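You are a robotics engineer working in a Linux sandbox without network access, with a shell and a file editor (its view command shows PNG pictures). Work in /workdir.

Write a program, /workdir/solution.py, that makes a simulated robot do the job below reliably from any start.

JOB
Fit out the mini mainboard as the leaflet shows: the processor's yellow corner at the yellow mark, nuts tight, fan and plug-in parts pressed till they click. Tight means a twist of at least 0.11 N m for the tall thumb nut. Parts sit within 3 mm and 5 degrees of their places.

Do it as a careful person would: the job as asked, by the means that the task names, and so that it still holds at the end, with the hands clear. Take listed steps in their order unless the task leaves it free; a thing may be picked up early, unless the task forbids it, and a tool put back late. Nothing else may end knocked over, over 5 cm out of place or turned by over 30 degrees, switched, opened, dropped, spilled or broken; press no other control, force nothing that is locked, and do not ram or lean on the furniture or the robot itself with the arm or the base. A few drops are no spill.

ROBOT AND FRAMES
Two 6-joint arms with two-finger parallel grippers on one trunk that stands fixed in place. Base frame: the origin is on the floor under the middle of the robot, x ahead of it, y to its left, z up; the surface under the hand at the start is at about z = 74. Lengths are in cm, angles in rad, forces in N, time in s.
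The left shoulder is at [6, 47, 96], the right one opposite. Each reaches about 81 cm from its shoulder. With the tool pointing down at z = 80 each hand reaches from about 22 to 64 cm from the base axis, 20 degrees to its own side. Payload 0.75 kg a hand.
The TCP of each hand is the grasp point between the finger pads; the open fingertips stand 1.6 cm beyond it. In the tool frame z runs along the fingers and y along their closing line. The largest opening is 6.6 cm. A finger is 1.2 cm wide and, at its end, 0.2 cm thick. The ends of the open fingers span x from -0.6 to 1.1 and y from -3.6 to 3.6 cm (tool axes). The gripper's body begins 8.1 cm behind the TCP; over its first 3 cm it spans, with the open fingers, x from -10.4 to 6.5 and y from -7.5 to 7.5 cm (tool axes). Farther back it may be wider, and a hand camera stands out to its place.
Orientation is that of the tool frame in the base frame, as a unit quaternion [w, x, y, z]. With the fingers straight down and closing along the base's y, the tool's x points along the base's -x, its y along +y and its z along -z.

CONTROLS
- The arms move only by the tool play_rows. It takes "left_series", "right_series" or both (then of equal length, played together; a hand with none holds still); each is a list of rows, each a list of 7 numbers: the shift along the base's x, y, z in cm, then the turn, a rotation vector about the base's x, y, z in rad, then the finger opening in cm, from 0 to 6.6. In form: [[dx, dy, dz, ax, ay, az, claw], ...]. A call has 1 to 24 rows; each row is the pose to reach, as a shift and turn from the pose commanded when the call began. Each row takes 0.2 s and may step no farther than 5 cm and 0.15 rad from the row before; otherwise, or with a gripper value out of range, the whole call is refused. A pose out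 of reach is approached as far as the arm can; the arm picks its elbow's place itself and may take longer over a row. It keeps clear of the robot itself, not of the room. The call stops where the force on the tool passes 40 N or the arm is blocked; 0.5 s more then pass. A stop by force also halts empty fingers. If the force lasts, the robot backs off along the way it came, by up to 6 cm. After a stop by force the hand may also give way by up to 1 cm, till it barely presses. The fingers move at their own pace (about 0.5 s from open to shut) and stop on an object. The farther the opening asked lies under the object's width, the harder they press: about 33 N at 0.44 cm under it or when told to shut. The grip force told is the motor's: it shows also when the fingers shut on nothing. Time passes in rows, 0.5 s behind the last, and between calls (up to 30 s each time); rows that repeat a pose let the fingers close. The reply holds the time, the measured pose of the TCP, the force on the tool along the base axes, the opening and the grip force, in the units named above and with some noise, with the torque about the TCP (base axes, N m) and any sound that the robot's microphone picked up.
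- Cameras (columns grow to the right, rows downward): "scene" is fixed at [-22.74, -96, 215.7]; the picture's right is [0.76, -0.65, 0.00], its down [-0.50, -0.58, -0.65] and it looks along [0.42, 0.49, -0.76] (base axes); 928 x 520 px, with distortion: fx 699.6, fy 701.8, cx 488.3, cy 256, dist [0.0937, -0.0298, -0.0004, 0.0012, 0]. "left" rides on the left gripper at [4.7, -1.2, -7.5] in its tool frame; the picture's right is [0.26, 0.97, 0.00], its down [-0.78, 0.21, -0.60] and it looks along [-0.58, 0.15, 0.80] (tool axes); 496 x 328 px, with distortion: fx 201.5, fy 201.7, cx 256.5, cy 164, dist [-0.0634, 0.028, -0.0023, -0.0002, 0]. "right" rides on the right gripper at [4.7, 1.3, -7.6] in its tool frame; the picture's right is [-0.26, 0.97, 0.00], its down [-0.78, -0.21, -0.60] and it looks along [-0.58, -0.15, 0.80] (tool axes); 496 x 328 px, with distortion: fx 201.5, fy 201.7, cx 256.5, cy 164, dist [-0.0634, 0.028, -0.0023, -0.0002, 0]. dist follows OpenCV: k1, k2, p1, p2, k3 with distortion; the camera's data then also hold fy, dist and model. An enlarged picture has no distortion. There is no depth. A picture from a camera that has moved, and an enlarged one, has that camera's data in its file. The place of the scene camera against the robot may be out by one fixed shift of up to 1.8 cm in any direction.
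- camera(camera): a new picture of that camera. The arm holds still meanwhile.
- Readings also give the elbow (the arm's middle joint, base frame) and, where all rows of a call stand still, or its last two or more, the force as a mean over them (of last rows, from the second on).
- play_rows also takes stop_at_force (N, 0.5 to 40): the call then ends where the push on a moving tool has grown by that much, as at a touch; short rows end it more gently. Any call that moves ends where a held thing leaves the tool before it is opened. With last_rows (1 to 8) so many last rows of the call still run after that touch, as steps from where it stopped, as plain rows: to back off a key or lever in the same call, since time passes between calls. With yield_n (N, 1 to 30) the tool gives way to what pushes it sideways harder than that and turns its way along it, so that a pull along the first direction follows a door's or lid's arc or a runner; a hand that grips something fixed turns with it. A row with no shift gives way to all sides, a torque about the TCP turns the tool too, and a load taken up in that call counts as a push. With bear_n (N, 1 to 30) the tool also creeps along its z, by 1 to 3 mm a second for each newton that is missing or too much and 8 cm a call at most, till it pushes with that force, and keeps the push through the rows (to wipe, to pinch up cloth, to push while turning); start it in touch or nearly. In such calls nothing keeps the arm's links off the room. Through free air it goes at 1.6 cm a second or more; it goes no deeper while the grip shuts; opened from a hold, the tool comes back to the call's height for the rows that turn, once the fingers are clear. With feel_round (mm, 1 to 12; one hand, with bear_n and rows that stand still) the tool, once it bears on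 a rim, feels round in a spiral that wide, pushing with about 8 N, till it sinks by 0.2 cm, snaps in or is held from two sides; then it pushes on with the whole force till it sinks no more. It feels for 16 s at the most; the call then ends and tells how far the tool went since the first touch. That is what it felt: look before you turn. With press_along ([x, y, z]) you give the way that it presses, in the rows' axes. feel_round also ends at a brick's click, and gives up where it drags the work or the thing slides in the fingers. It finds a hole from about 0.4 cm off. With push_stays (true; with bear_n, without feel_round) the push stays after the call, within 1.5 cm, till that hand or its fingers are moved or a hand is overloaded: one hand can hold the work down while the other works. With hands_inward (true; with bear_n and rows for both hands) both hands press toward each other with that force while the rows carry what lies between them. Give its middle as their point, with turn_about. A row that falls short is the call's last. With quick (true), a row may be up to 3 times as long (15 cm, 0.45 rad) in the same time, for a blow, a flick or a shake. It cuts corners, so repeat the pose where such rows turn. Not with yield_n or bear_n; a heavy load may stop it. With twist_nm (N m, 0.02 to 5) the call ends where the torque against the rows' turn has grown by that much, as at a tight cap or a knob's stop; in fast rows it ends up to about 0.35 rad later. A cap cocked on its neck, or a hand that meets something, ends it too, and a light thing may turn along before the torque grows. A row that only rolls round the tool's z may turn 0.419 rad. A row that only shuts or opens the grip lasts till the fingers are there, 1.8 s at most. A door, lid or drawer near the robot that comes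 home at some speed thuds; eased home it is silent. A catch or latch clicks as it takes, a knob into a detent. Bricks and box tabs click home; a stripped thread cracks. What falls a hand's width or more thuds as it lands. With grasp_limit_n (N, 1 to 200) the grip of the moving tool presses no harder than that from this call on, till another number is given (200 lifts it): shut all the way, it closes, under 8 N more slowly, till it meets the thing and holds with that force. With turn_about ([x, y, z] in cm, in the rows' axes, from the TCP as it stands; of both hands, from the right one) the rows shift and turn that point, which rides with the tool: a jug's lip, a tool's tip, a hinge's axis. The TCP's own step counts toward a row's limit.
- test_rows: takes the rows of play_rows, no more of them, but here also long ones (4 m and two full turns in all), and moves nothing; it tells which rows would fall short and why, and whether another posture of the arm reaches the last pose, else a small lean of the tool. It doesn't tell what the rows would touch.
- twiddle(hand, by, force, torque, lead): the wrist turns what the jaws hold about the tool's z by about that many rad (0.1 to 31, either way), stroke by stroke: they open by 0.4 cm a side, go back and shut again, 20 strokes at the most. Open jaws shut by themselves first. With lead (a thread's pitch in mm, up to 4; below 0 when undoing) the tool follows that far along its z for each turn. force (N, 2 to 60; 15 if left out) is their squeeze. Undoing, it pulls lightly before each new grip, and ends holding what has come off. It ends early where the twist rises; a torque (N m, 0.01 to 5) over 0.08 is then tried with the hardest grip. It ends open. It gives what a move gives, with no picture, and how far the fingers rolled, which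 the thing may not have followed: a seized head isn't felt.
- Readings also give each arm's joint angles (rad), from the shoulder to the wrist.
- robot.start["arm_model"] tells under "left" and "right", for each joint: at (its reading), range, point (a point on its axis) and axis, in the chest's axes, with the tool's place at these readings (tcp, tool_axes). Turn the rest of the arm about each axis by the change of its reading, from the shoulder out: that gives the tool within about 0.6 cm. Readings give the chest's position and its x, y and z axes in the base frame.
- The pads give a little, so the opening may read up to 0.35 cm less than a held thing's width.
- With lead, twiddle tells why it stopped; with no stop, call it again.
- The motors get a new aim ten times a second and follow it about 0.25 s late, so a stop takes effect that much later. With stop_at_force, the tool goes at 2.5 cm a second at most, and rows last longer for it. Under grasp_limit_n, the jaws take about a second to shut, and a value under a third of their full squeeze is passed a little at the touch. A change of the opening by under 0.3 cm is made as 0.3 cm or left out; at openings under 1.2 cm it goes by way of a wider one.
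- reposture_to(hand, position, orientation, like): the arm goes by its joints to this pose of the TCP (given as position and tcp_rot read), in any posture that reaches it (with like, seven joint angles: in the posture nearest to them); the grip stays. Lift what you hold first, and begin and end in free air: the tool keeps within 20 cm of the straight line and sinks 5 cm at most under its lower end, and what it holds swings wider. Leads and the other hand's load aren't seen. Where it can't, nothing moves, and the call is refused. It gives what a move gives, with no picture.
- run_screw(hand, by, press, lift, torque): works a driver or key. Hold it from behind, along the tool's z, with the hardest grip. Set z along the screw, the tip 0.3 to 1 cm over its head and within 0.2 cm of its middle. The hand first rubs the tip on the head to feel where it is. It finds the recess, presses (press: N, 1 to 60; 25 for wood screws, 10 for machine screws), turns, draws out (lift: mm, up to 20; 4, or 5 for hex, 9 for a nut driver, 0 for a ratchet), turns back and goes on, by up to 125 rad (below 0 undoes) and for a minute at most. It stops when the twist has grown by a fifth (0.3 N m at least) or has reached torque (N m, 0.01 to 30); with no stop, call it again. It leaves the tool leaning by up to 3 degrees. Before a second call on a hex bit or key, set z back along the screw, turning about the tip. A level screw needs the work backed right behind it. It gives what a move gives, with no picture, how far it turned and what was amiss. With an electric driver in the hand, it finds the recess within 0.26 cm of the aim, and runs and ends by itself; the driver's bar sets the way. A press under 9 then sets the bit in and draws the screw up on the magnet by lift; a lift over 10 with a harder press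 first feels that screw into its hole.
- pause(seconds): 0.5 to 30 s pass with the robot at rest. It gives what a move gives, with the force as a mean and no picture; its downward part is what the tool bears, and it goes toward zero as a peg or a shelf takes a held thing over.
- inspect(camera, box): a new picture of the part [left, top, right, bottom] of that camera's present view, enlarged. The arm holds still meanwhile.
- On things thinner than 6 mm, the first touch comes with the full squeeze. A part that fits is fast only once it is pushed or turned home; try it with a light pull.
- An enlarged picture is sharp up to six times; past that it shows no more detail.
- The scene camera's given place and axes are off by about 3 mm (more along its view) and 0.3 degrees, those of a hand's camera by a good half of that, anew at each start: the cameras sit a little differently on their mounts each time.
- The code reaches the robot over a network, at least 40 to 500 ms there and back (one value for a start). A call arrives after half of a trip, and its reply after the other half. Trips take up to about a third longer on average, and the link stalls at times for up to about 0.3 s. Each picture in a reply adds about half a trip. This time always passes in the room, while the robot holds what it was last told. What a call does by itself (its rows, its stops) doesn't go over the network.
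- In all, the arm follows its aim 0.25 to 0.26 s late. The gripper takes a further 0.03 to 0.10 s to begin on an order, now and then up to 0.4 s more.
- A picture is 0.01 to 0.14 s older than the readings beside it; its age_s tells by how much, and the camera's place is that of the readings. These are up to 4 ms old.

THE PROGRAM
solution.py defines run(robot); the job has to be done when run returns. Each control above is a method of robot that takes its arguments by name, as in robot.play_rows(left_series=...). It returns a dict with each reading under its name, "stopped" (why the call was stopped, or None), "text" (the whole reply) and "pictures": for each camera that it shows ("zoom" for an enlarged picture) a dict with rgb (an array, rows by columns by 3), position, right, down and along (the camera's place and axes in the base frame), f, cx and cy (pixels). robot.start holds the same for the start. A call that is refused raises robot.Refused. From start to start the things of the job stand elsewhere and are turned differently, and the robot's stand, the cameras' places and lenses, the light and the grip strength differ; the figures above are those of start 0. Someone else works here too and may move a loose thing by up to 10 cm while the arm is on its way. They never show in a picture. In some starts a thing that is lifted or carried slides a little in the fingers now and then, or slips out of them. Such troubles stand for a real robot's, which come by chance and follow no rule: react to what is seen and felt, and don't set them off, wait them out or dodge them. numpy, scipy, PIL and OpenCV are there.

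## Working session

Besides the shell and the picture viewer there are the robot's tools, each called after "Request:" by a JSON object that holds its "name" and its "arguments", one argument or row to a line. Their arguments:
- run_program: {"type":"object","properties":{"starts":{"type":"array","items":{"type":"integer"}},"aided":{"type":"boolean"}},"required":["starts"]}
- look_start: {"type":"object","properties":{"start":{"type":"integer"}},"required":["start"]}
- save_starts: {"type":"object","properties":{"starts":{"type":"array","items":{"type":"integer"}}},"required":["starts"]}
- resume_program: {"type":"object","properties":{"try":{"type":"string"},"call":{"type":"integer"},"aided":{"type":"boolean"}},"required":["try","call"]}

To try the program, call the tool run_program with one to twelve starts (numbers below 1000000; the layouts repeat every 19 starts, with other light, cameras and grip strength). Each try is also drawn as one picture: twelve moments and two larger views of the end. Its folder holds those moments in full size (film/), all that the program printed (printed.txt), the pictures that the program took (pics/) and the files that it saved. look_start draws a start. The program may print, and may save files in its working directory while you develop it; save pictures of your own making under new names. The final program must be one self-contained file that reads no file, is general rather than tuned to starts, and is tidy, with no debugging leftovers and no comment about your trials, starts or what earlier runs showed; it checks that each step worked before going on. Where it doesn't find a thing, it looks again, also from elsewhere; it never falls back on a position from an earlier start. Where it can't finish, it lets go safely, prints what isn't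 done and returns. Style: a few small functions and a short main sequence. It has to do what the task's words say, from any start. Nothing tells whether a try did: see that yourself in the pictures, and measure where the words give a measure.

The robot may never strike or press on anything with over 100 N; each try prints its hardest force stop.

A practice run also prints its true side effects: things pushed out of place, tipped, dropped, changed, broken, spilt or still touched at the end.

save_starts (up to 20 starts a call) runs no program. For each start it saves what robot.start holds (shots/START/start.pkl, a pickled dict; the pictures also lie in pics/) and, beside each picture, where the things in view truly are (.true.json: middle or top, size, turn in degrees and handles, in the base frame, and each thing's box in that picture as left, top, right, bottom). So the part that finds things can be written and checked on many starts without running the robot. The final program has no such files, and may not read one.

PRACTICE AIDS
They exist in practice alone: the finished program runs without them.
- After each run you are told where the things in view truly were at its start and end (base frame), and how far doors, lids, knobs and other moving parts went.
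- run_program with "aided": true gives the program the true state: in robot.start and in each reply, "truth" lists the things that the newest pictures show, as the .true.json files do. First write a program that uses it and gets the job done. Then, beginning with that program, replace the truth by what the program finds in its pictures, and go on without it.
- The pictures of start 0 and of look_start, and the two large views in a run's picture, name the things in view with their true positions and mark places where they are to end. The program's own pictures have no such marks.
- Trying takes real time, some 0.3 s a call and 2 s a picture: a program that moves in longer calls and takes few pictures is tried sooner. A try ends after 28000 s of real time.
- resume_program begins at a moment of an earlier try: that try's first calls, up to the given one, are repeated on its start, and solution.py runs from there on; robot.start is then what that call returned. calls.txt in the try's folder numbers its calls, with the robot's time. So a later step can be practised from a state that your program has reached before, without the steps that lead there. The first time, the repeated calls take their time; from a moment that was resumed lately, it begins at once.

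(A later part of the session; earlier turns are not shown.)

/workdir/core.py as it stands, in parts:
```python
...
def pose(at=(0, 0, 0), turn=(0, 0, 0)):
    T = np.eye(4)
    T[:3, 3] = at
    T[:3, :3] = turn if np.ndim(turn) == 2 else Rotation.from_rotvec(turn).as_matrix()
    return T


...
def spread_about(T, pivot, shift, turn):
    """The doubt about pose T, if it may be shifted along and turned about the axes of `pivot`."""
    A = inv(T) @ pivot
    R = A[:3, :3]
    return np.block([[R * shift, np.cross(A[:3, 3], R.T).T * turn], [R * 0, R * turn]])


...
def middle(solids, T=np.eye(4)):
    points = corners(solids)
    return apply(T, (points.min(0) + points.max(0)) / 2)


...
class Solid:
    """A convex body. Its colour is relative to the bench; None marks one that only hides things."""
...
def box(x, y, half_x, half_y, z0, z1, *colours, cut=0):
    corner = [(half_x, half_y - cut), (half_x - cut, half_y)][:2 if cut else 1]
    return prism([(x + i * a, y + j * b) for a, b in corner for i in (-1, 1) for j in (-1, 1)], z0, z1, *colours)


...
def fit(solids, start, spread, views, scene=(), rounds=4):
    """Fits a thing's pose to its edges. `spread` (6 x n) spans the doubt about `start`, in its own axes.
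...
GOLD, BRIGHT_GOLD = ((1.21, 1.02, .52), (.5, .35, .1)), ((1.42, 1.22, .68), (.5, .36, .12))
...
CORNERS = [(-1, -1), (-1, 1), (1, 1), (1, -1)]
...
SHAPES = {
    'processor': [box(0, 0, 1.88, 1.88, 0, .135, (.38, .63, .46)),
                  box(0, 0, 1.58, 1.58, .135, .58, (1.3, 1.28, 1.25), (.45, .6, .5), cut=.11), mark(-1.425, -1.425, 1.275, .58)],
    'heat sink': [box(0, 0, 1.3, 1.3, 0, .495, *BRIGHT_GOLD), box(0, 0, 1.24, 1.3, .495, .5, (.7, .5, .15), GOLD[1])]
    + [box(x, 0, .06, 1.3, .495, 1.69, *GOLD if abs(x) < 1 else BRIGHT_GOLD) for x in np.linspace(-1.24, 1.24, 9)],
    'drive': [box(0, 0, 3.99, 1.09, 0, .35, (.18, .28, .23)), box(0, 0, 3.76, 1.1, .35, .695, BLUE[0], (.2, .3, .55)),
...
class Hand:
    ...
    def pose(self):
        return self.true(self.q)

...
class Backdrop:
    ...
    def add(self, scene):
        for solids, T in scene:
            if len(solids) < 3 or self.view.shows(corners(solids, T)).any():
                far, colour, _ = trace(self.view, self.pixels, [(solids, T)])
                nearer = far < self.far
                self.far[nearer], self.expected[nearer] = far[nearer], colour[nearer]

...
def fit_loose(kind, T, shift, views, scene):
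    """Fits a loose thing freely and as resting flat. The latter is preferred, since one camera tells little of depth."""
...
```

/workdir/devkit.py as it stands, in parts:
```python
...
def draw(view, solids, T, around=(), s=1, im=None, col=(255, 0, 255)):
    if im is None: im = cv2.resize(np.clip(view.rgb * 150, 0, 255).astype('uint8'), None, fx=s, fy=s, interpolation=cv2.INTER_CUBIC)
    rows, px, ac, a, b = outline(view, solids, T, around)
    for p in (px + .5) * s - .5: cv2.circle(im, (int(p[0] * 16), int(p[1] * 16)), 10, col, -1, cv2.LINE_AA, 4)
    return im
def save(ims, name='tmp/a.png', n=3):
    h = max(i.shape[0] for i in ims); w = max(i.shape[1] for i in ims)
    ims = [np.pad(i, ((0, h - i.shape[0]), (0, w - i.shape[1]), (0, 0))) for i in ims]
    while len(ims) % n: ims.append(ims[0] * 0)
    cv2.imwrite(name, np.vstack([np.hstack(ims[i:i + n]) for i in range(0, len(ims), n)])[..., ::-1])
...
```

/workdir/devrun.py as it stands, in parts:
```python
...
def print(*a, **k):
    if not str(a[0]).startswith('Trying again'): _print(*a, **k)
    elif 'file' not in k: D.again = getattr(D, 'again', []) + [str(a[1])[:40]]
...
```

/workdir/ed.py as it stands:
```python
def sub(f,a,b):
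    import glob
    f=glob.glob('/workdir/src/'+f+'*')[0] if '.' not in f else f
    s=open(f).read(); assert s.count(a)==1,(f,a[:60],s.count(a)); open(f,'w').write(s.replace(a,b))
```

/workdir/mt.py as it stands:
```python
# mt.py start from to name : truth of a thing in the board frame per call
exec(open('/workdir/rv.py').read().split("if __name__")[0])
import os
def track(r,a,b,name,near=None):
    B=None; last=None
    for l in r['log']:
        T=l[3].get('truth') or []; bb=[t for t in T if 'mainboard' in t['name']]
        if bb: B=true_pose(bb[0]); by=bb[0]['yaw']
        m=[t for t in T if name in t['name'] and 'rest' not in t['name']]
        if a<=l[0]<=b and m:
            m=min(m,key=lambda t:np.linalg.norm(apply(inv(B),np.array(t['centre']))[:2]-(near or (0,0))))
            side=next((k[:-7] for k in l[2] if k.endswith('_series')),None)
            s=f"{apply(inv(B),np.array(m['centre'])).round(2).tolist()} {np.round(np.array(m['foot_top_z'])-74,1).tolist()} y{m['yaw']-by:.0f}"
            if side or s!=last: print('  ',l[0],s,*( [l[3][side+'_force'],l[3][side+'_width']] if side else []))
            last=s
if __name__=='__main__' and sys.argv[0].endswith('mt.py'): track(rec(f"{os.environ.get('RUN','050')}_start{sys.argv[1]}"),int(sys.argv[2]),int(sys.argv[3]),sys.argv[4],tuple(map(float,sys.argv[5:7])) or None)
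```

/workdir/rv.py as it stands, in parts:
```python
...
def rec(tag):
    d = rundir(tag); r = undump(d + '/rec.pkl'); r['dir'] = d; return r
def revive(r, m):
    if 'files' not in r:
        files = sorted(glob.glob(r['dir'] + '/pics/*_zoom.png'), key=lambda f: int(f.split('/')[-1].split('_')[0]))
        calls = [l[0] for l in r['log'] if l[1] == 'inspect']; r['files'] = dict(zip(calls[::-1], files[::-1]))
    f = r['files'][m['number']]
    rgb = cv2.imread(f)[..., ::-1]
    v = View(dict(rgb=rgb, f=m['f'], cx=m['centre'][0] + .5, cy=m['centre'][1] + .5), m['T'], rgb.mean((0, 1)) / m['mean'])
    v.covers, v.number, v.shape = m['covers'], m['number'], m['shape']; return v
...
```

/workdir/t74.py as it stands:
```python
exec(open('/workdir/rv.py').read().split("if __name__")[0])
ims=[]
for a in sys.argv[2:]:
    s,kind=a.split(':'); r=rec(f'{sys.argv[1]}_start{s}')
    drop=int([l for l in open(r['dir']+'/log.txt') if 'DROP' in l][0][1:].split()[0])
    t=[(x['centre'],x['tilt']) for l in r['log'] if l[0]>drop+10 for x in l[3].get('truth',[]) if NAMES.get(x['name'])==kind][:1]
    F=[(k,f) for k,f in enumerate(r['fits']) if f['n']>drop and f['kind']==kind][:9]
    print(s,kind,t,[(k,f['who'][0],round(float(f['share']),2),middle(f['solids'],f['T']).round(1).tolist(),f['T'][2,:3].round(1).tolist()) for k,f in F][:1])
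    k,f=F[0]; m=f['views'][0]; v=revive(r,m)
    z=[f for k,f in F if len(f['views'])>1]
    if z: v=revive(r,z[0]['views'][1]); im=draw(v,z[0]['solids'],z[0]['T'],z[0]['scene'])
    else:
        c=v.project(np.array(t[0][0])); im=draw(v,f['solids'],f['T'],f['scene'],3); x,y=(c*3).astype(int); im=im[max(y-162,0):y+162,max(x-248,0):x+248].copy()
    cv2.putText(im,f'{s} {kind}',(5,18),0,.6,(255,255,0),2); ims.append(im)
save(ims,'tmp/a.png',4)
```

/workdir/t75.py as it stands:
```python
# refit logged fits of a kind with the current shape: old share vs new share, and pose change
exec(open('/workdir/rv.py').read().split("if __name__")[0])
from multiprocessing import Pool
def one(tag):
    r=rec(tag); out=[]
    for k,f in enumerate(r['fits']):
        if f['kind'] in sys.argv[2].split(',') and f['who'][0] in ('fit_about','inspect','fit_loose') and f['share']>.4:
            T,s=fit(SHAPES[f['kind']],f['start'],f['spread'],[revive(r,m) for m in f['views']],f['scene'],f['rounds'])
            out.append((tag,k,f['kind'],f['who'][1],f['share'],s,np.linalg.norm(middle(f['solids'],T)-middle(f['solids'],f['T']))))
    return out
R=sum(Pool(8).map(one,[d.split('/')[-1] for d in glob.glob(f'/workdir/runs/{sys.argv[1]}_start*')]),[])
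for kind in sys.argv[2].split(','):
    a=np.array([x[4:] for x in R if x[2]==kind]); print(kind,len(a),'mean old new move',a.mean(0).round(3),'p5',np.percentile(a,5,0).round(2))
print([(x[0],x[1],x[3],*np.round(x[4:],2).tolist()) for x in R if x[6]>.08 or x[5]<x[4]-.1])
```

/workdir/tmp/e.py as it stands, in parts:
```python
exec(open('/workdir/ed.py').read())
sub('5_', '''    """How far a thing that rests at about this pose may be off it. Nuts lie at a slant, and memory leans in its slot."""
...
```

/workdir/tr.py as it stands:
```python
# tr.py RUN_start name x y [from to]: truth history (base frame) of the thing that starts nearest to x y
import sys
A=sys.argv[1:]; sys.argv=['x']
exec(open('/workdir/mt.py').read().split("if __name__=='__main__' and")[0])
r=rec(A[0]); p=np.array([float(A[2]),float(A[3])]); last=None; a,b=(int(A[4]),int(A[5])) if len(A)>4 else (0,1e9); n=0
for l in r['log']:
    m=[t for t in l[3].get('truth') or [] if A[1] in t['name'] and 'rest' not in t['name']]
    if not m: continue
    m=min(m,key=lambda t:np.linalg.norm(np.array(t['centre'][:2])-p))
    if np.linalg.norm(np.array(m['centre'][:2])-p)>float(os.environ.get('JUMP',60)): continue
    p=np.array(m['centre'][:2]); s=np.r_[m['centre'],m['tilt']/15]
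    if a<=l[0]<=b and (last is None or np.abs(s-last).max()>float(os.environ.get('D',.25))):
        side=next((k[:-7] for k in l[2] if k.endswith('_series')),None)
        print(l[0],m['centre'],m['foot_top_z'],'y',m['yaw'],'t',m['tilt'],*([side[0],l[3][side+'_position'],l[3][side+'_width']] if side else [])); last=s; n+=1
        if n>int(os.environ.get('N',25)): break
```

```bash
cd /workdir; cat src/2_vision.py
```

```text
class View:
    """An undistorted picture with the pose of its camera."""

    def __init__(self, picture, T, white=(150, 150, 150)):
        self.rgb = picture['rgb'].astype(np.float32) / np.float32(white)
        self.glare = picture['rgb'].min(2) > 238
        self.f, self.centre = picture['f'], np.array([picture['cx'], picture['cy']]) - 0.5
        self.size = np.array(self.rgb.shape[1::-1])
        self.T, self.place, self.covers = T, tuple(np.rint(T[:3, 3])), []

    def project(self, points):
        p = apply(inv(self.T), points)
        return p[..., :2] / np.maximum(p[..., 2:], 0.01) * self.f + self.centre

    def rays(self, pixels):
        return unit(np.c_[(pixels - self.centre) / self.f, np.ones(len(pixels))]) @ self.T[:3, :3].T

    def inside(self, pixels, margin=0):
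        return ((pixels >= margin) & (pixels <= self.size - 1 - margin)).all(-1)

    def shows(self, points):
        return self.inside(self.project(points), 2)

    def sharpness(self, points):
        """Pixels per cm at each point, and none where it is out of view or behind a finger."""
        pixels, distance = self.project(points), np.linalg.norm(points - self.T[:3, 3], axis=1)
        shown = self.inside(pixels, 8)
        return self.f / distance * (shown & (trace(self, pixels, self.covers)[0] > distance) if shown.any() else shown)

    def colours(self, pixels):
        return cv2.remap(self.rgb, pixels.astype(np.float32), None, cv2.INTER_LINEAR, borderMode=cv2.BORDER_REPLICATE)


def trace(view, pixels, scene):
    """Distance, expected colour (nan if unknown) and surface normal along the pixels' rays."""
    rays = view.rays(pixels)
    far = np.full(len(rays), np.inf)
    colour, normal = np.full((len(rays), 3), np.nan), np.zeros((len(rays), 3))
    for solids, T in scene:
        eye, ways = apply(inv(T), view.T[:3, 3]), rays @ T[:3, :3]
        for solid in solids:
            to = solid.middle - eye
            near = np.flatnonzero((ways @ to) ** 2 > to @ to - solid.radius ** 2)
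            if not len(near):
                continue
            slope = ways[near] @ solid.planes[:, :3].T
            t = -(solid.planes[:, :3] @ eye + solid.planes[:, 3]) / (slope + 1e-12)
            entry = np.where(slope < 0, t, -np.inf)
            face, first = entry.argmax(1), entry.max(1)
            hit = (first > 0) & (first < np.where(slope < 0, np.inf, t).min(1)) & (first < far[near])
            near, faces = near[hit], solid.planes[face[hit], :3] @ T[:3, :3].T
            far[near], normal[near] = first[hit], faces
            colour[near] = shade(solid, faces)
    return far, colour, normal


def shade(solid, normals):
    if solid.colour is None:
        return np.nan
    top = np.clip(normals[:, 2:], 0, 1)
    side = 0.7 * np.array(solid.colour) if solid.sides is None else np.array(solid.sides)
    return np.where(top > 0.95, solid.colour, top * solid.colour + (1 - top) * side)


def outline(view, solids, T, scene):
    """Points on the visible edges of a thing, their normals in the picture and the colours on both sides."""
    eye = apply(inv(T), view.T[:3, 3])
    rows = []
    for k, solid in enumerate(solids):
        a, b = solid.corners[solid.ends.T]
        facing = np.einsum('eij,ej->ei', solid.faces, eye - a) > 0
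        sharp = (solid.faces[:, 0] * solid.faces[:, 1]).sum(1) < 0.6
        shown = np.flatnonzero((facing[:, 0] != facing[:, 1]) | facing.all(1) & sharp)
        step = 4 * np.linalg.norm(eye - solid.middle) / view.f
        count = np.ceil(np.linalg.norm(b - a, axis=1)[shown] / step).astype(int)
        edge = np.repeat(shown, count)
        part = np.concatenate([(np.arange(n) + 0.5) / n for n in count] + [[]])[:, None]
        rows.append(np.c_[a[edge] + part * (b - a)[edge], unit(b - a)[edge], edge * 0 + k, solid.ends[edge], part])
    rows = np.vstack(rows)
    rows = rows[view.inside(view.project(apply(T, rows[:, :3])), 4)]
    points = apply(T, rows[:, :3])
    pixels = view.project(points)
    along = unit(view.project(apply(T, rows[:, :3] + 0.01 * rows[:, 3:6])) - pixels)
    across = along[:, ::-1] * (1, -1)
    probes = pixels + np.array([-0.1, 0.1, -1.5, 1.5])[:, None, None] * across
    far, colour, normal = trace(view, probes.reshape(-1, 2), [(solids, T), *scene, *view.covers])
    far, colour, normal = far.reshape(4, -1), colour.reshape(4, -1, 3), normal.reshape(4, -1, 3)
    depth = np.linalg.norm(points - view.T[:3, 3], axis=1)
    seen = np.abs(far[:2] - depth).min(0) < 0.03
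    seen &= far[:2].min(0) > depth - 0.03
    clean = (np.abs(colour[:2] - colour[2:]).max((0, 2)) < 0.08)
    keep = seen & clean & (np.linalg.norm(colour[3] - colour[2], axis=1) > 0.1)
    return rows[keep], pixels[keep], across[keep], colour[2][keep], colour[3][keep]


def edge_scores(view, pixels, across, before, after, reach):
    """How well the picture matches each expected colour step, at shifts of -reach..reach pixels."""
    shifts = np.arange(-reach - 3, reach + 3.1, 0.5)
    lines = pixels[:, None] + shifts[:, None] * across[:, None]
    aside = across[:, None, ::-1] * (1, -1)
    line = sum(view.colours(lines + s * aside) for s in (-1.2, 0, 1.2)) / 3
    step = (after - before)[:, None]
    size = np.linalg.norm(step, axis=2)
    slope = ((line[:, 8:-4] - line[:, 4:-8]) * step).sum(2) / size
    miss = mismatch(line[:, 1:-11], before[:, None], .9) + mismatch(line[:, 11:-1], after[:, None], .9)
    strength = np.maximum(slope, 0) / (0.3 * size + 0.05)
    return strength / (1 + strength) * 2 / (1 + miss) * view.inside(lines[:, 6:-6], 2), slope


def mismatch(seen, expected, shadow=.55):
    """Squared colour distance that forgives brightness more than hue, and darkness as far as `shadow` says."""
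    d = np.log((seen + 0.15) / (expected + 0.15))
    light = d.mean(-1)
    return (light / np.where(light < 0, shadow, .55)) ** 2 + (((d - light[..., None]) / 0.35) ** 2).sum(-1)


def motion(view, T, points, across):
    """Pixels across each edge per unit of the thing's own shift and turn."""
    here = view.project(apply(T, points))
    return np.stack([((view.project(apply(nudged(T, d), points)) - here) * across).sum(1)
                     for d in np.eye(6) * 1e-4], 1) * 1e4


def peaks(score, slope, reach):
    """Sub-pixel places of the edges along each line, with their scores."""
    left, mid, right = slope[:, :-2], slope[:, 1:-1], slope[:, 2:]
    top = (mid > left) & (mid >= right)
    place = np.arange(-reach + 0.5, reach, 0.5) + 0.25 * (right - left) / np.where(top, 2 * mid - left - right, 1)
    return np.where(top, place, 0), np.where(top, score[:, 1:-1], 0)


def scale(view, T, rows):
    """Pixels per cm at the edge points."""
    return view.f / np.linalg.norm(apply(T, rows[:, :3]) - view.T[:3, 3], axis=1)


def reliance(view, T, rows, across):
    """Weights of edge points. Those on one side of one solid share their error, so they share one vote."""
    group = rows[:, 6].astype(int) * 4 + np.rint(np.arctan2(*across.T) * 4 / np.pi).astype(int) % 4
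    return 2 / (np.bincount(group)[group] + 12) / (.4 ** 2 + (.012 * scale(view, T, rows)) ** 2)


def fit(solids, start, spread, views, scene=(), rounds=4):
    """Fits a thing's pose to its edges. `spread` (6 x n) spans the doubt about `start`, in its own axes.

    Gives the pose and the share of its edges that were found."""
    spread = np.diag(spread) if np.ndim(spread) == 1 else spread
    n = spread.shape[1]
    state, share = np.zeros(n), 0
    for turn in range(rounds):
        T = nudged(start, spread @ state)
        edges = [(view, *outline(view, solids or view.shape, T, scene)) for view in views]
        edges = [e for e in edges if len(e[1])]
        if sum(len(e[1]) for e in edges) < 12:
            return T, 0
        J = np.vstack([motion(view, T, rows[:, :3], across) for view, rows, _, across, *_ in edges]) @ spread
        trust = np.concatenate([reliance(view, T, rows, across) for view, rows, _, across, *_ in edges])
        slack = np.concatenate([np.maximum(.02 * scale(view, T, rows), 1) for view, rows, *_ in edges])[:, None]
        width = 0.35 ** turn
        reach = int(np.clip(3 * width * np.percentile(np.linalg.norm(J, axis=1), 80), 2 + 2 * slack.max(), 60))
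        score, slope = map(np.vstack, zip(*[edge_scores(e[0], *e[2:], reach) for e in edges]))
        move = search(score, J, trust, state, width, reach) if turn < rounds - 1 else np.zeros(n)
        place, worth = peaks(score, slope, reach)
        for tolerance in (3, 2, 1.5, 1.5, 1.2, 1.2):
            miss = place - (J @ move)[:, None]
            weight = worth / (1 + (miss / tolerance / slack) ** 2) ** 2
            chosen = np.arange(len(J)), weight.argmax(1)
            weight, miss = weight[chosen] * trust, miss[chosen]
            move += np.linalg.solve(J.T @ (J * weight[:, None]) + np.eye(n), J.T @ (weight * miss) - state - move)
        state = state + move
        share = np.average((np.abs(miss) < 1.5 * slack[:, 0]) & (worth[chosen] > 0.25), weights=trust)
    return nudged(start, spread @ state), share


def best(tries):
    return max(tries, key=lambda attempt: attempt[1])


def fit_about(solids, start, spread, views, scene, shifts):
    """Fits a thing from where it is thought to be and, if that finds too few of its edges, from shifted places too."""
    first = fit(solids, start, spread, views, scene, 5)
    others = [fit(solids, shifted(start, by), spread, views, scene, 5) for by in shifts if first[1] < .7]
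    return best([first, *(other for other in others if other[1] > first[1] + .05)])


def search(score, J, trust, state, width, reach):
    """The move that lays most edge points on matching steps, by ever narrower random sampling."""
    chance = np.random.default_rng(0)
    some = chance.choice(len(J), 300, p=trust / trust.sum())
    score, J = score[some], J[some]
    score = cv2.dilate(score.astype(np.float32), np.ones((1, 3)))
    moves = chance.normal(size=(1500, len(state))) * width
    moves[0] = 0
    for blur in (reach / 6, reach / 12, reach / 24, 0.3):
        soft = cv2.GaussianBlur(score, (0, 1), 2 * max(blur, 0.3), borderType=cv2.BORDER_CONSTANT)
        columns = np.clip(np.rint((moves @ J.T + reach) * 2).astype(int), 0, score.shape[1] - 1)
        worth = soft[np.arange(len(J)), columns].mean(1)
        worth *= 1 - 0.008 * ((state + moves) ** 2).sum(1)
        elite = moves[np.argsort(-worth)[:30]]
        sharpness = J.T @ J / len(J) / max(blur, 0.5) ** 2 + np.eye(len(state)) * 4 / width ** 2
        jumps = chance.normal(size=(900, len(state))) @ np.linalg.cholesky(np.linalg.inv(sharpness)).T
        moves = np.vstack([elite, np.repeat(elite, 30, 0) + jumps])
    return elite[0]
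```

View /workdir/tmp/a.png

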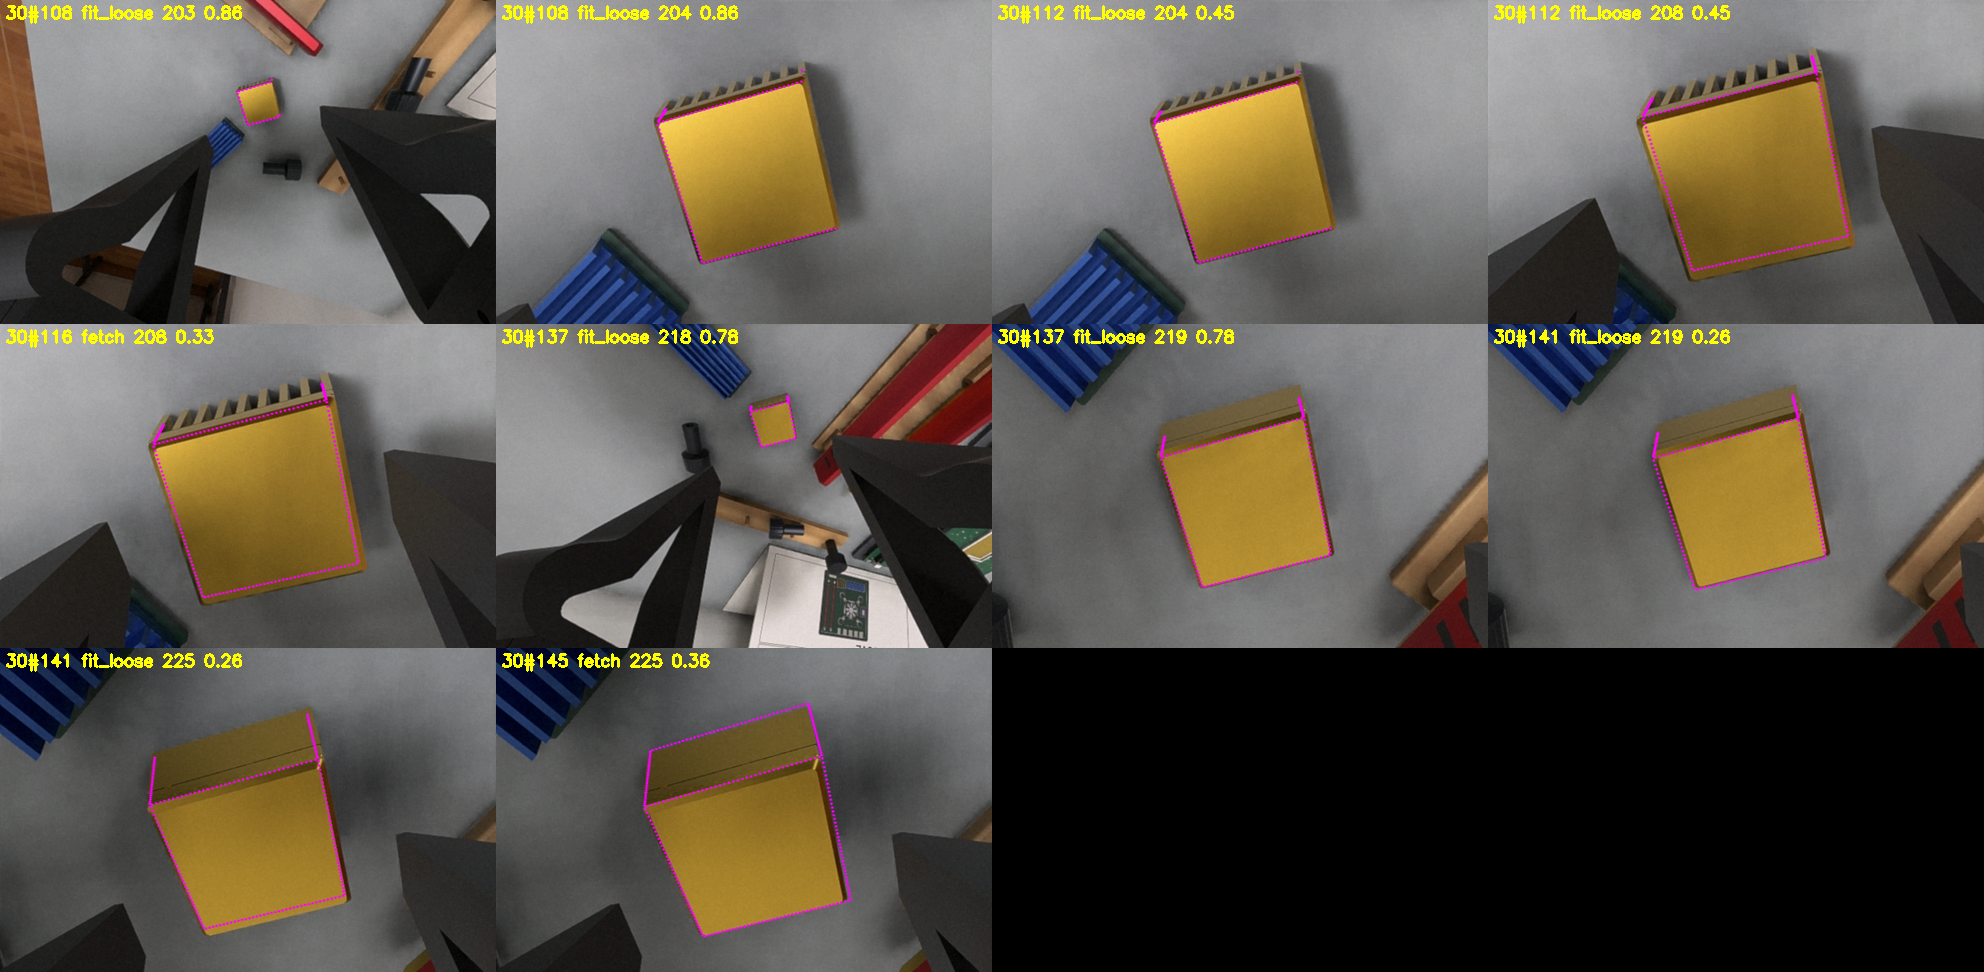

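```bash
cd /workdir; export RUN=062; for s in 34 29 24; do echo == $s; grep -E "DROP|!!|fetch [a-z ]+\[|GAVE" runs/062_start$s/log.txt | cut -c1-120; done; python3 t74.py 062 '34:heat sink' '29:heat sink' 24:drive 21:memory 33:nut; sed -n 60,135p src/1_geometry.py
```

```text
== 34
[120 204s]  fit#48 fetch heat sink [120] share 0.86 moved [-0.0, -0.02, 0.01] [-0.0, -0.0, -0.0]
[125 218s] DROP [-0.41 -0.04  0.91 81.81]
[189 323s]  fit#77 fetch heat sink [189] share 0.61 moved [-0.02, -0.05, -0.01] [-0.0, -0.0, -0.0]
[236 435s]  fit#110 fetch heat sink [236] share 0.37 moved [-0.0, -0.01, 0.0] [-0.0, -0.0, 0.0]
[236 435s]  !! fetch Setback the heat sink has moved
[251 464s]  fit#127 fetch heat sink [251] share 0.36 moved [-0.0, -0.01, -0.0] [-0.0, -0.0, 0.0]
[251 464s]  !! fetch Setback the heat sink has moved
[268 495s]  fit#144 fetch heat sink [268] share 0.36 moved [-0.01, -0.01, -0.0] [0.0, -0.0, -0.0]
[268 495s]  !! fetch Setback the heat sink has moved
[274 508s] GAVE UP heat sink
== 29
[121 172s]  fit#58 fetch heat sink [121] share 0.61 moved [0.0, -0.0, 0.01] [0.0, -0.0, -0.0]
[129 190s] DROP [ 0.29 -0.91 -0.3  80.25]
[197 289s]    !! review Setback the heat sink isn't where it was seen
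[268 389s]  fit#145 fetch heat sink [268] share 0.32 moved [0.01, 0.0, -0.0] [-0.0, -0.0, -0.0]
[268 389s]  !! fetch Setback the heat sink has moved
[286 436s]  fit#172 fetch heat sink [286] share 0.38 moved [0.01, -0.01, 0.0] [0.0, 0.0, 0.0]
[286 436s]  !! fetch Setback the heat sink has moved
[294 455s] GAVE UP heat sink
== 24
[120 176s]  fit#42 fetch drive [120] share 0.00 moved [0.0, -0.0, -0.0] [0.0, 0.0, 0.0]
[120 176s]  !! fetch Setback the drive has moved
[138 207s]  fit#71 fetch drive [138] share 0.89 moved [-0.01, 0.01, 0.01] [-0.0, -0.1, 0.0]
[142 218s] DROP [ 0.22  0.    0.97 81.5 ]
[203 310s]    !! review Setback the drive isn't where it was seen
[268 418s]    !! review Setback the drive isn't where it was seen
[332 521s]    !! review Setback the drive isn't where it was seen
[339 539s] GAVE UP drive
34 heat sink [([38.8, -10.7, 75.3], 90)] [(64, 'fit_about', 0.93, [38.6, -10.5, 75.1], [-1.0, -0.0, 0.0])]
29 heat sink [([25.8, 17.6, 75.3], 90)] [(74, 'fit_about', 0.37, [25.9, 17.9, 75.8], [-1.0, -0.1, 0.1])]
24 drive [([44.6, -1.9, 76.3], 174)] [(99, 'fit_about', 0.38, [52.8, -24.2, 74.9], [-0.1, -0.2, -1.0])]
21 memory [([47.7, -6.9, 76.2], 0)] [(54, 'fit_loose', 0.88, [47.8, -6.9, 76.3], [0.0, 0.0, 1.0])]
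33 nut [([43.6, -9.8, 74.9], 78)] [(60, 'fit_loose', 1.0, [45.5, -22.5, 75.2], [-1.0, -0.1, -0.0])]
def spin(axis, by):
    K, by = np.cross(np.eye(3), axis), np.asarray(by)[..., None, None]
    return np.eye(3) + np.sin(by) * K + (1 - np.cos(by)) * (K @ K)


def turns(count, fold=1):
    return np.array([pose(turn=Z * 2 * np.pi / fold * k / count) for k in range(count)])


def spread_about(T, pivot, shift, turn):
    """The doubt about pose T, if it may be shifted along and turned about the axes of `pivot`."""
    A = inv(T) @ pivot
    R = A[:3, :3]
    return np.block([[R * shift, np.cross(A[:3, 3], R.T).T * turn], [R * 0, R * turn]])


def corners(solids, T=np.eye(4)):
    return apply(T, np.vstack([solid.corners for solid in solids]))


def middle(solids, T=np.eye(4)):
    points = corners(solids)
    return apply(T, (points.min(0) + points.max(0)) / 2)


def cloud(solids, grow=0.):
    """Points all through the box that holds a thing."""
    points = corners(solids)
    return grid(*np.linspace(points.min(0) - grow, points.max(0) + grow, 7).T).reshape(-1, 3)


def around(point, reach):
    return point + reach * np.array([X, Y, -X, -Y])


def grid(*axes):
    return np.stack(np.meshgrid(*axes, indexing='ij'), -1)


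class Solid:
    """A convex body. Its colour is relative to the bench; None marks one that only hides things."""

    def __init__(self, corners, colour=None, sides=None):
        self.corners = np.array(corners, float)
        self.colour, self.sides = colour, sides
        hull = ConvexHull(self.corners)
        self.planes = np.unique(hull.equations.round(6), axis=0)
        edges = [(*np.delete(tri, k), i, j) for i, tri in enumerate(hull.simplices)
                 for k, j in enumerate(hull.neighbors[i])
                 if j > i and hull.equations[i, :3] @ hull.equations[j, :3] < 0.9999]
        a, b, i, j = np.array(edges).T
        self.ends = np.sort([a, b], axis=0).T
        self.faces = np.stack([hull.equations[i, :3], hull.equations[j, :3]], 1)
        self.middle = self.corners.mean(0)
        self.radius = np.linalg.norm(self.corners - self.middle, axis=1).max()


def prism(outline, z0, z1, *colours):
    return Solid([(x, y, z) for z in (z0, z1) for x, y in outline], *colours)


def box(x, y, half_x, half_y, z0, z1, *colours, cut=0):
    corner = [(half_x, half_y - cut), (half_x - cut, half_y)][:2 if cut else 1]
    return prism([(x + i * a, y + j * b) for a, b in corner for i in (-1, 1) for j in (-1, 1)], z0, z1, *colours)


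def drum(x, y, radius, z0, z1, *colours, n=20, taper=0):
    ring = spin(Z, np.arange(n) * 2 * np.pi / n) @ X * 2 / (1 + np.cos(np.pi / n))
    return Solid(np.vstack([ring * radius + (x, y, z0), ring * (radius - taper) + (x, y, z1)]), *colours)


def rim(x, y, half_x, half_y, wall, z0, z1, *colours):
    return [box(x + s * (half_x + wall / 2), y, wall / 2, half_y + wall, z0, z1, *colours) for s in (-1, 1)] + \
           [box(x, y + s * (half_y + wall / 2), half_x + wall, wall / 2, z0, z1, *colours) for s in (-1, 1)]
```

View /workdir/tmp/a.png

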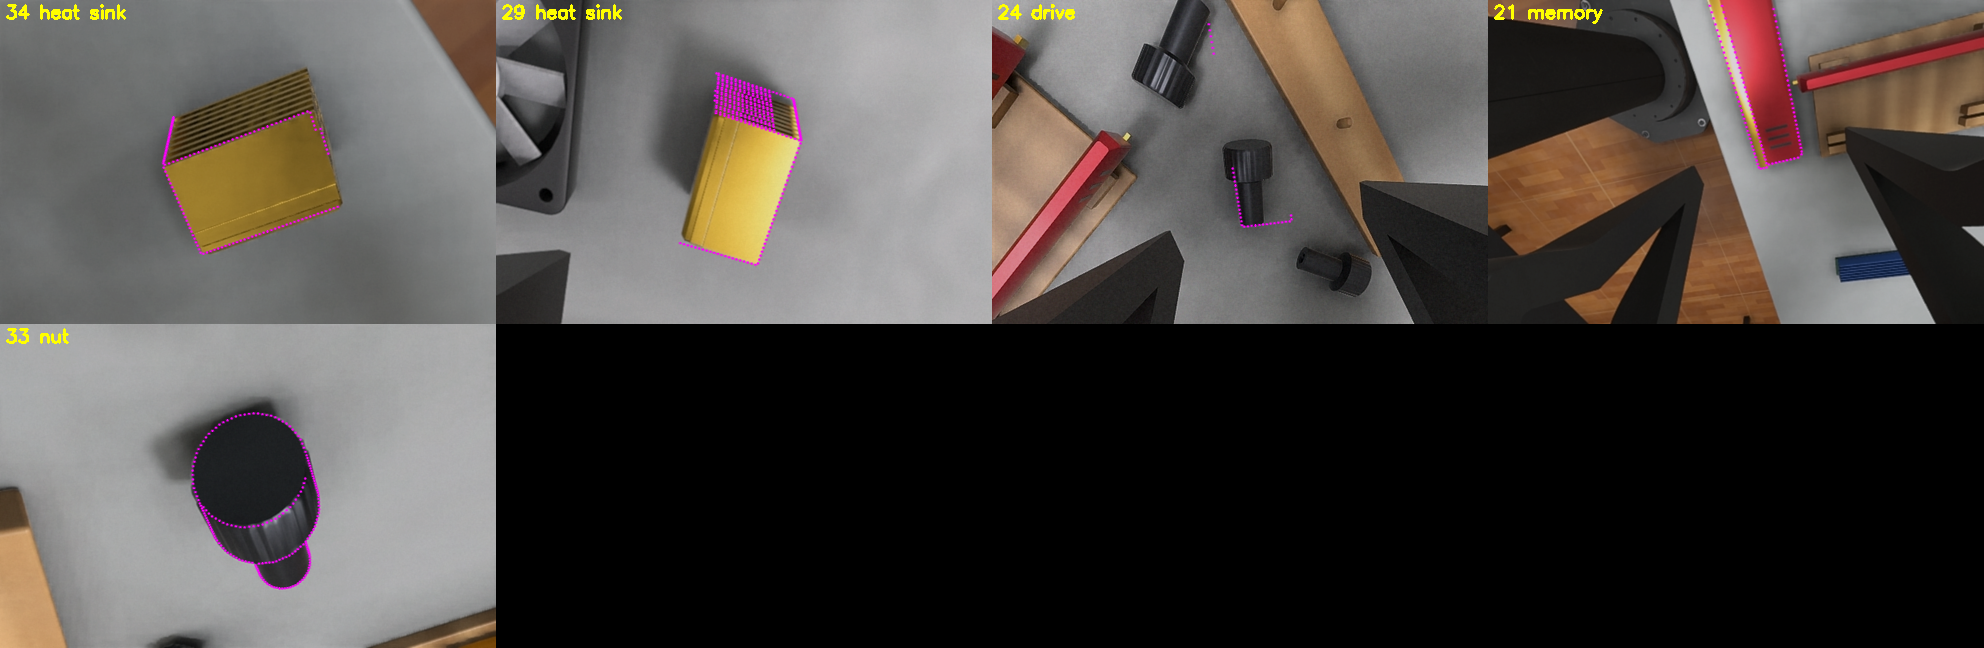

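```bash
cd /workdir; cat rv.py; cat > t76.py <<'E'
# new fetch check on logged fetch fits
exec(open('/workdir/rv.py').read().split("if __name__")[0])
from multiprocessing import Pool
def one(tag):
    r=rec(tag); out=[]; seen=set()
    for k,f in enumerate(r['fits']):
        if f['who'][0]=='fit_loose' and 'fetch' in f['who'][1:2] and f['n'] not in seen:
            seen.add(f['n']); kind=f['kind']
            if len(sys.argv)>2 and kind not in sys.argv[2].split(','): continue
            views=[revive(r,m) for m in f['views']]
            T0,s0=fit_loose(kind,f['start'],.15,views,f['scene'])
            doubt=spread_about(T0,pose(middle(SHAPES[kind],T0)),(.06,.06,.03),.004)
            T,s=fit(SHAPES[kind],T0,doubt,views[1:],f['scene'])
            out.append((tag[4:],k,kind,s0,s,np.linalg.norm(T[:3,3]-T0[:3,3])))
    return out
R=sum(Pool(8).map(one,[d.split('/')[-1] for d in glob.glob(f'/workdir/runs/{sys.argv[1]}_start*')]),[])
for kind in sorted({x[2] for x in R}):
    a=np.array([x[3:] for x in R if x[2]==kind]); print(kind,len(a),'mean',a.mean(0).round(2),'min',a.min(0).round(2))
print([(x[0],x[1],x[2],*np.round(x[3:],2).tolist()) for x in R if x[4]<.55])
E
python3 t76.py 060; python3 tr.py 062_start24 drive 0 0 | head
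```

```text
exec(open('/workdir/core.py').read()); exec(open('/workdir/devkit.py').read())
import glob, json, sys
def rundir(tag): return glob.glob(f'/workdir/runs/*{tag}')[-1] if '/' not in tag else tag
def rec(tag):
    d = rundir(tag); r = undump(d + '/rec.pkl'); r['dir'] = d; return r
def revive(r, m):
    if 'files' not in r:
        files = sorted(glob.glob(r['dir'] + '/pics/*_zoom.png'), key=lambda f: int(f.split('/')[-1].split('_')[0]))
        calls = [l[0] for l in r['log'] if l[1] == 'inspect']; r['files'] = dict(zip(calls[::-1], files[::-1]))
    f = r['files'][m['number']]
    rgb = cv2.imread(f)[..., ::-1]
    v = View(dict(rgb=rgb, f=m['f'], cx=m['centre'][0] + .5, cy=m['centre'][1] + .5), m['T'], rgb.mean((0, 1)) / m['mean'])
    v.covers, v.number, v.shape = m['covers'], m['number'], m['shape']; return v
def show(r, ks, name='tmp/a.png', s=1.5, n=2, T=None):
    ims = []
    for k in ks:
        f = r['fits'][k]
        for m in f['views']:
            v = revive(r, m); im = draw(v, f['solids'] or v.shape, f['T'] if T is None else T, f['scene'], s)
            cv2.putText(im, f"#{k} {f['who'][0]} {f['kind']} {m['number']} {f['share']:.2f}", (5, 18), 0, .6, (255, 255, 0), 2); ims.append(im)
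    save(ims, name, min(n, len(ims)))
exec('def free_mask' + open('/workdir/sv.py').read().split('def free_mask')[1])
def survey_views(r): return [revive(r, m) for m in [f for f in r['fits'] if f['who'][0] == 'furnish'][1]['views']]
if __name__ == '__main__' and len(sys.argv) > 2 and sys.argv[0].endswith('rv.py'):
    show(rec(sys.argv[1]), map(int, sys.argv[2:]))
cooler 12 mean [0.66 0.65 0.02] min [0.62 0.61 0.01]
drive 16 mean [0.83 0.78 0.02] min [0.69 0.64 0.  ]
fan 13 mean [0.96 1.   0.02] min [0.79 0.99 0.  ]
heat sink 14 mean [0.75 0.71 0.02] min [0.45 0.   0.  ]
memory 25 mean [0.89 0.86 0.01] min [0.69 0.6  0.  ]
nut 79 mean [0.76 0.78 0.02] min [0.43 0.   0.  ]
processor 15 mean [0.83 0.88 0.03] min [0.64 0.73 0.01]
radio 20 mean [0.75 0.73 0.02] min [0.5 0.  0. ]
spacer 62 mean [0.87 0.89 0.02] min [0.62 0.   0.  ]
[('start111', 192, 'spacer', 0.62, 0.0, 0.0), ('start112', 208, 'radio', 0.55, 0.54, 0.04), ('start112', 491, 'nut', 0.43, 0.0, 0.0), ('start113', 108, 'heat sink', 0.45, 0.0, 0.0), ('start107', 243, 'spacer', 0.62, 0.0, 0.0), ('start95', 188, 'radio', 0.5, 0.0, 0.0)]
1 [38.9, -39.3, 74.6] [74.0, 75.2] y -115.0 t 0
118 [40.1, -38.5, 74.6] [74.0, 75.2] y -114.0 t 0 r [38.97, -39.07, 80.24] 3.87
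119 [46.5, -34.2, 74.6] [74.0, 75.2] y -116.0 t 0 r [39.07, -39.06, 78.17] 3.87
141 [46.8, -34.0, 78.7] [78.1, 79.4] y -116.0 t 1 r [47.04, -33.56, 80.49] 2.08
142 [45.2, -2.0, 82.1] [80.6, 83.5] y -97.0 t 13 r [45.2, -1.78, 83.81] 2.08
143 [44.6, -1.9, 76.3] [75.3, 77.2] y -126.0 t 174 r [45.22, -1.89, 83.58] 6.55
```

```bash
cd /workdir; cp -r src src_062; python3 - <<'E'
exec(open('/workdir/ed.py').read())
sub('3_', """    'heat sink': [box(0, 0, 1.3, 1.3, 0, .495, *BRIGHT_GOLD), box(0, 0, 1.24, 1.3, .495, .5, (.7, .5, .15), GOLD[1])]
""", """    'heat sink': [Solid([(i * half, j * half, z) for half, z in ((1.2, 0), (1.3, .1), (1.3, .495)) for i, j in CORNERS], *BRIGHT_GOLD),
                  box(0, 0, 1.24, 1.3, .495, .5, (.7, .5, .15), GOLD[1])]
""")
E
python3 build.py devrun.py >/dev/null; cat build.py; python3 t76.py 062 'heat sink'; python3 t76.py 060 'heat sink';  python3 t75.py 060 'heat sink'
```

```text
import sys,glob
parts=[open(f).read() for f in sorted(glob.glob('/workdir/src/[0-9]*.py'))]
core=''.join(p.rstrip('\n')+'\n\n\n' for p in parts).rstrip('\n')+'\n'
open('/workdir/core.py','w').write(core)
extra=''.join('\n\n'+open(f).read() for f in (['/workdir/devkit.py']+sys.argv[1:] if sys.argv[1:] else []))
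open('/workdir/solution.py','w').write(core+extra)
heat sink 12 mean [0.59 0.6  0.01] min [0.41 0.44 0.  ]
[('start34', 106, 'heat sink', 0.58, 0.48, 0.01), ('start34', 123, 'heat sink', 0.52, 0.49, 0.01), ('start34', 140, 'heat sink', 0.52, 0.5, 0.01), ('start30', 112, 'heat sink', 0.41, 0.44, 0.03), ('start29', 168, 'heat sink', 0.5, 0.48, 0.01)]
heat sink 14 mean [0.76 0.72 0.02] min [0.45 0.   0.  ]
[('start113', 108, 'heat sink', 0.45, 0.0, 0.0)]
heat sink 164 mean old new move [0.72 0.73 0.04] p5 [0.43 0.43 0.  ]
[('060_start112', 122, 'fit_held', 0.42, 0.42, 0.21), ('060_start100', 61, 'review', 0.97, 0.96, 0.11), ('060_start96', 76, 'identify', 0.44, 0.43, 0.28), ('060_start109', 91, 'review', 0.7, 0.63, 0.19), ('060_start109', 92, 'review', 0.68, 0.61, 0.2), ('060_start109', 93, 'review', 0.67, 0.66, 0.2), ('060_start109', 94, 'review', 0.7, 0.63, 0.16), ('060_start109', 95, 'review', 0.69, 0.66, 0.17), ('060_start109', 125, 'fit_held', 0.49, 0.44, 0.31), ('060_start113', 155, 'fit_held', 0.5, 0.62, 0.31), ('060_start113', 157, 'fit_held', 0.41, 0.4, 0.18), ('060_start107', 120, 'fit_held', 0.6, 0.56, 0.31), ('060_start110', 87, 'fit_held', 0.45, 0.57, 0.22), ('060_start97', 83, 'review', 0.96, 0.96, 0.1), ('060_start97', 104, 'fit_held', 0.6, 0.52, 0.31), ('060_start95', 72, 'review', 0.88, 0.86, 0.14), ('060_start95', 93, 'fit_held', 0.47, 0.66, 0.62), ('060_start106', 68, 'review', 0.76, 0.77, 0.13), ('060_start106', 98, 'fit_held', 0.43, 0.51, 0.17)]
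```

```bash
cd /workdir; cat > t77.py <<'E'
# refit with current shape and draw: RUN start:fit#
exec(open('/workdir/rv.py').read().split("if __name__")[0])
ims=[]
for a in sys.argv[2:]:
    s,k=a.split(':'); r=rec(f'{sys.argv[1]}_start{s}'); f=r['fits'][int(k)]; kind=f['kind']
    views=[revive(r,m) for m in f['views']]
    T,sh=fit_loose(kind,f['start'],.15,views,f['scene'])
    T,sh2=fit(SHAPES[kind],T,spread_about(T,pose(middle(SHAPES[kind],T)),(.06,.06,.03),.004),views[1:],f['scene'])
    im=draw(views[-1],SHAPES[kind],T,f['scene'],1.5); cv2.putText(im,f'{a} {sh:.2f} {sh2:.2f}',(5,18),0,.6,(255,255,0),2); ims.append(im)
    print(a,middle(SHAPES[kind],T).round(2),T[2,:3].round(2))
save(ims,'tmp/a.png',2)
E
python3 t77.py 062 34:106 30:112 29:168 29:141
```

```text
34:106 [38.48 -0.28 74.87] [-0.  0. -1.]
30:112 [ 41.83 -28.27  74.86] [ 0. -0. -1.]
29:168 [25.36 17.71 74.82] [-1.   -0.09  0.01]
29:141 [25.49 17.75 75.18] [-0.98 -0.17  0.03]
```

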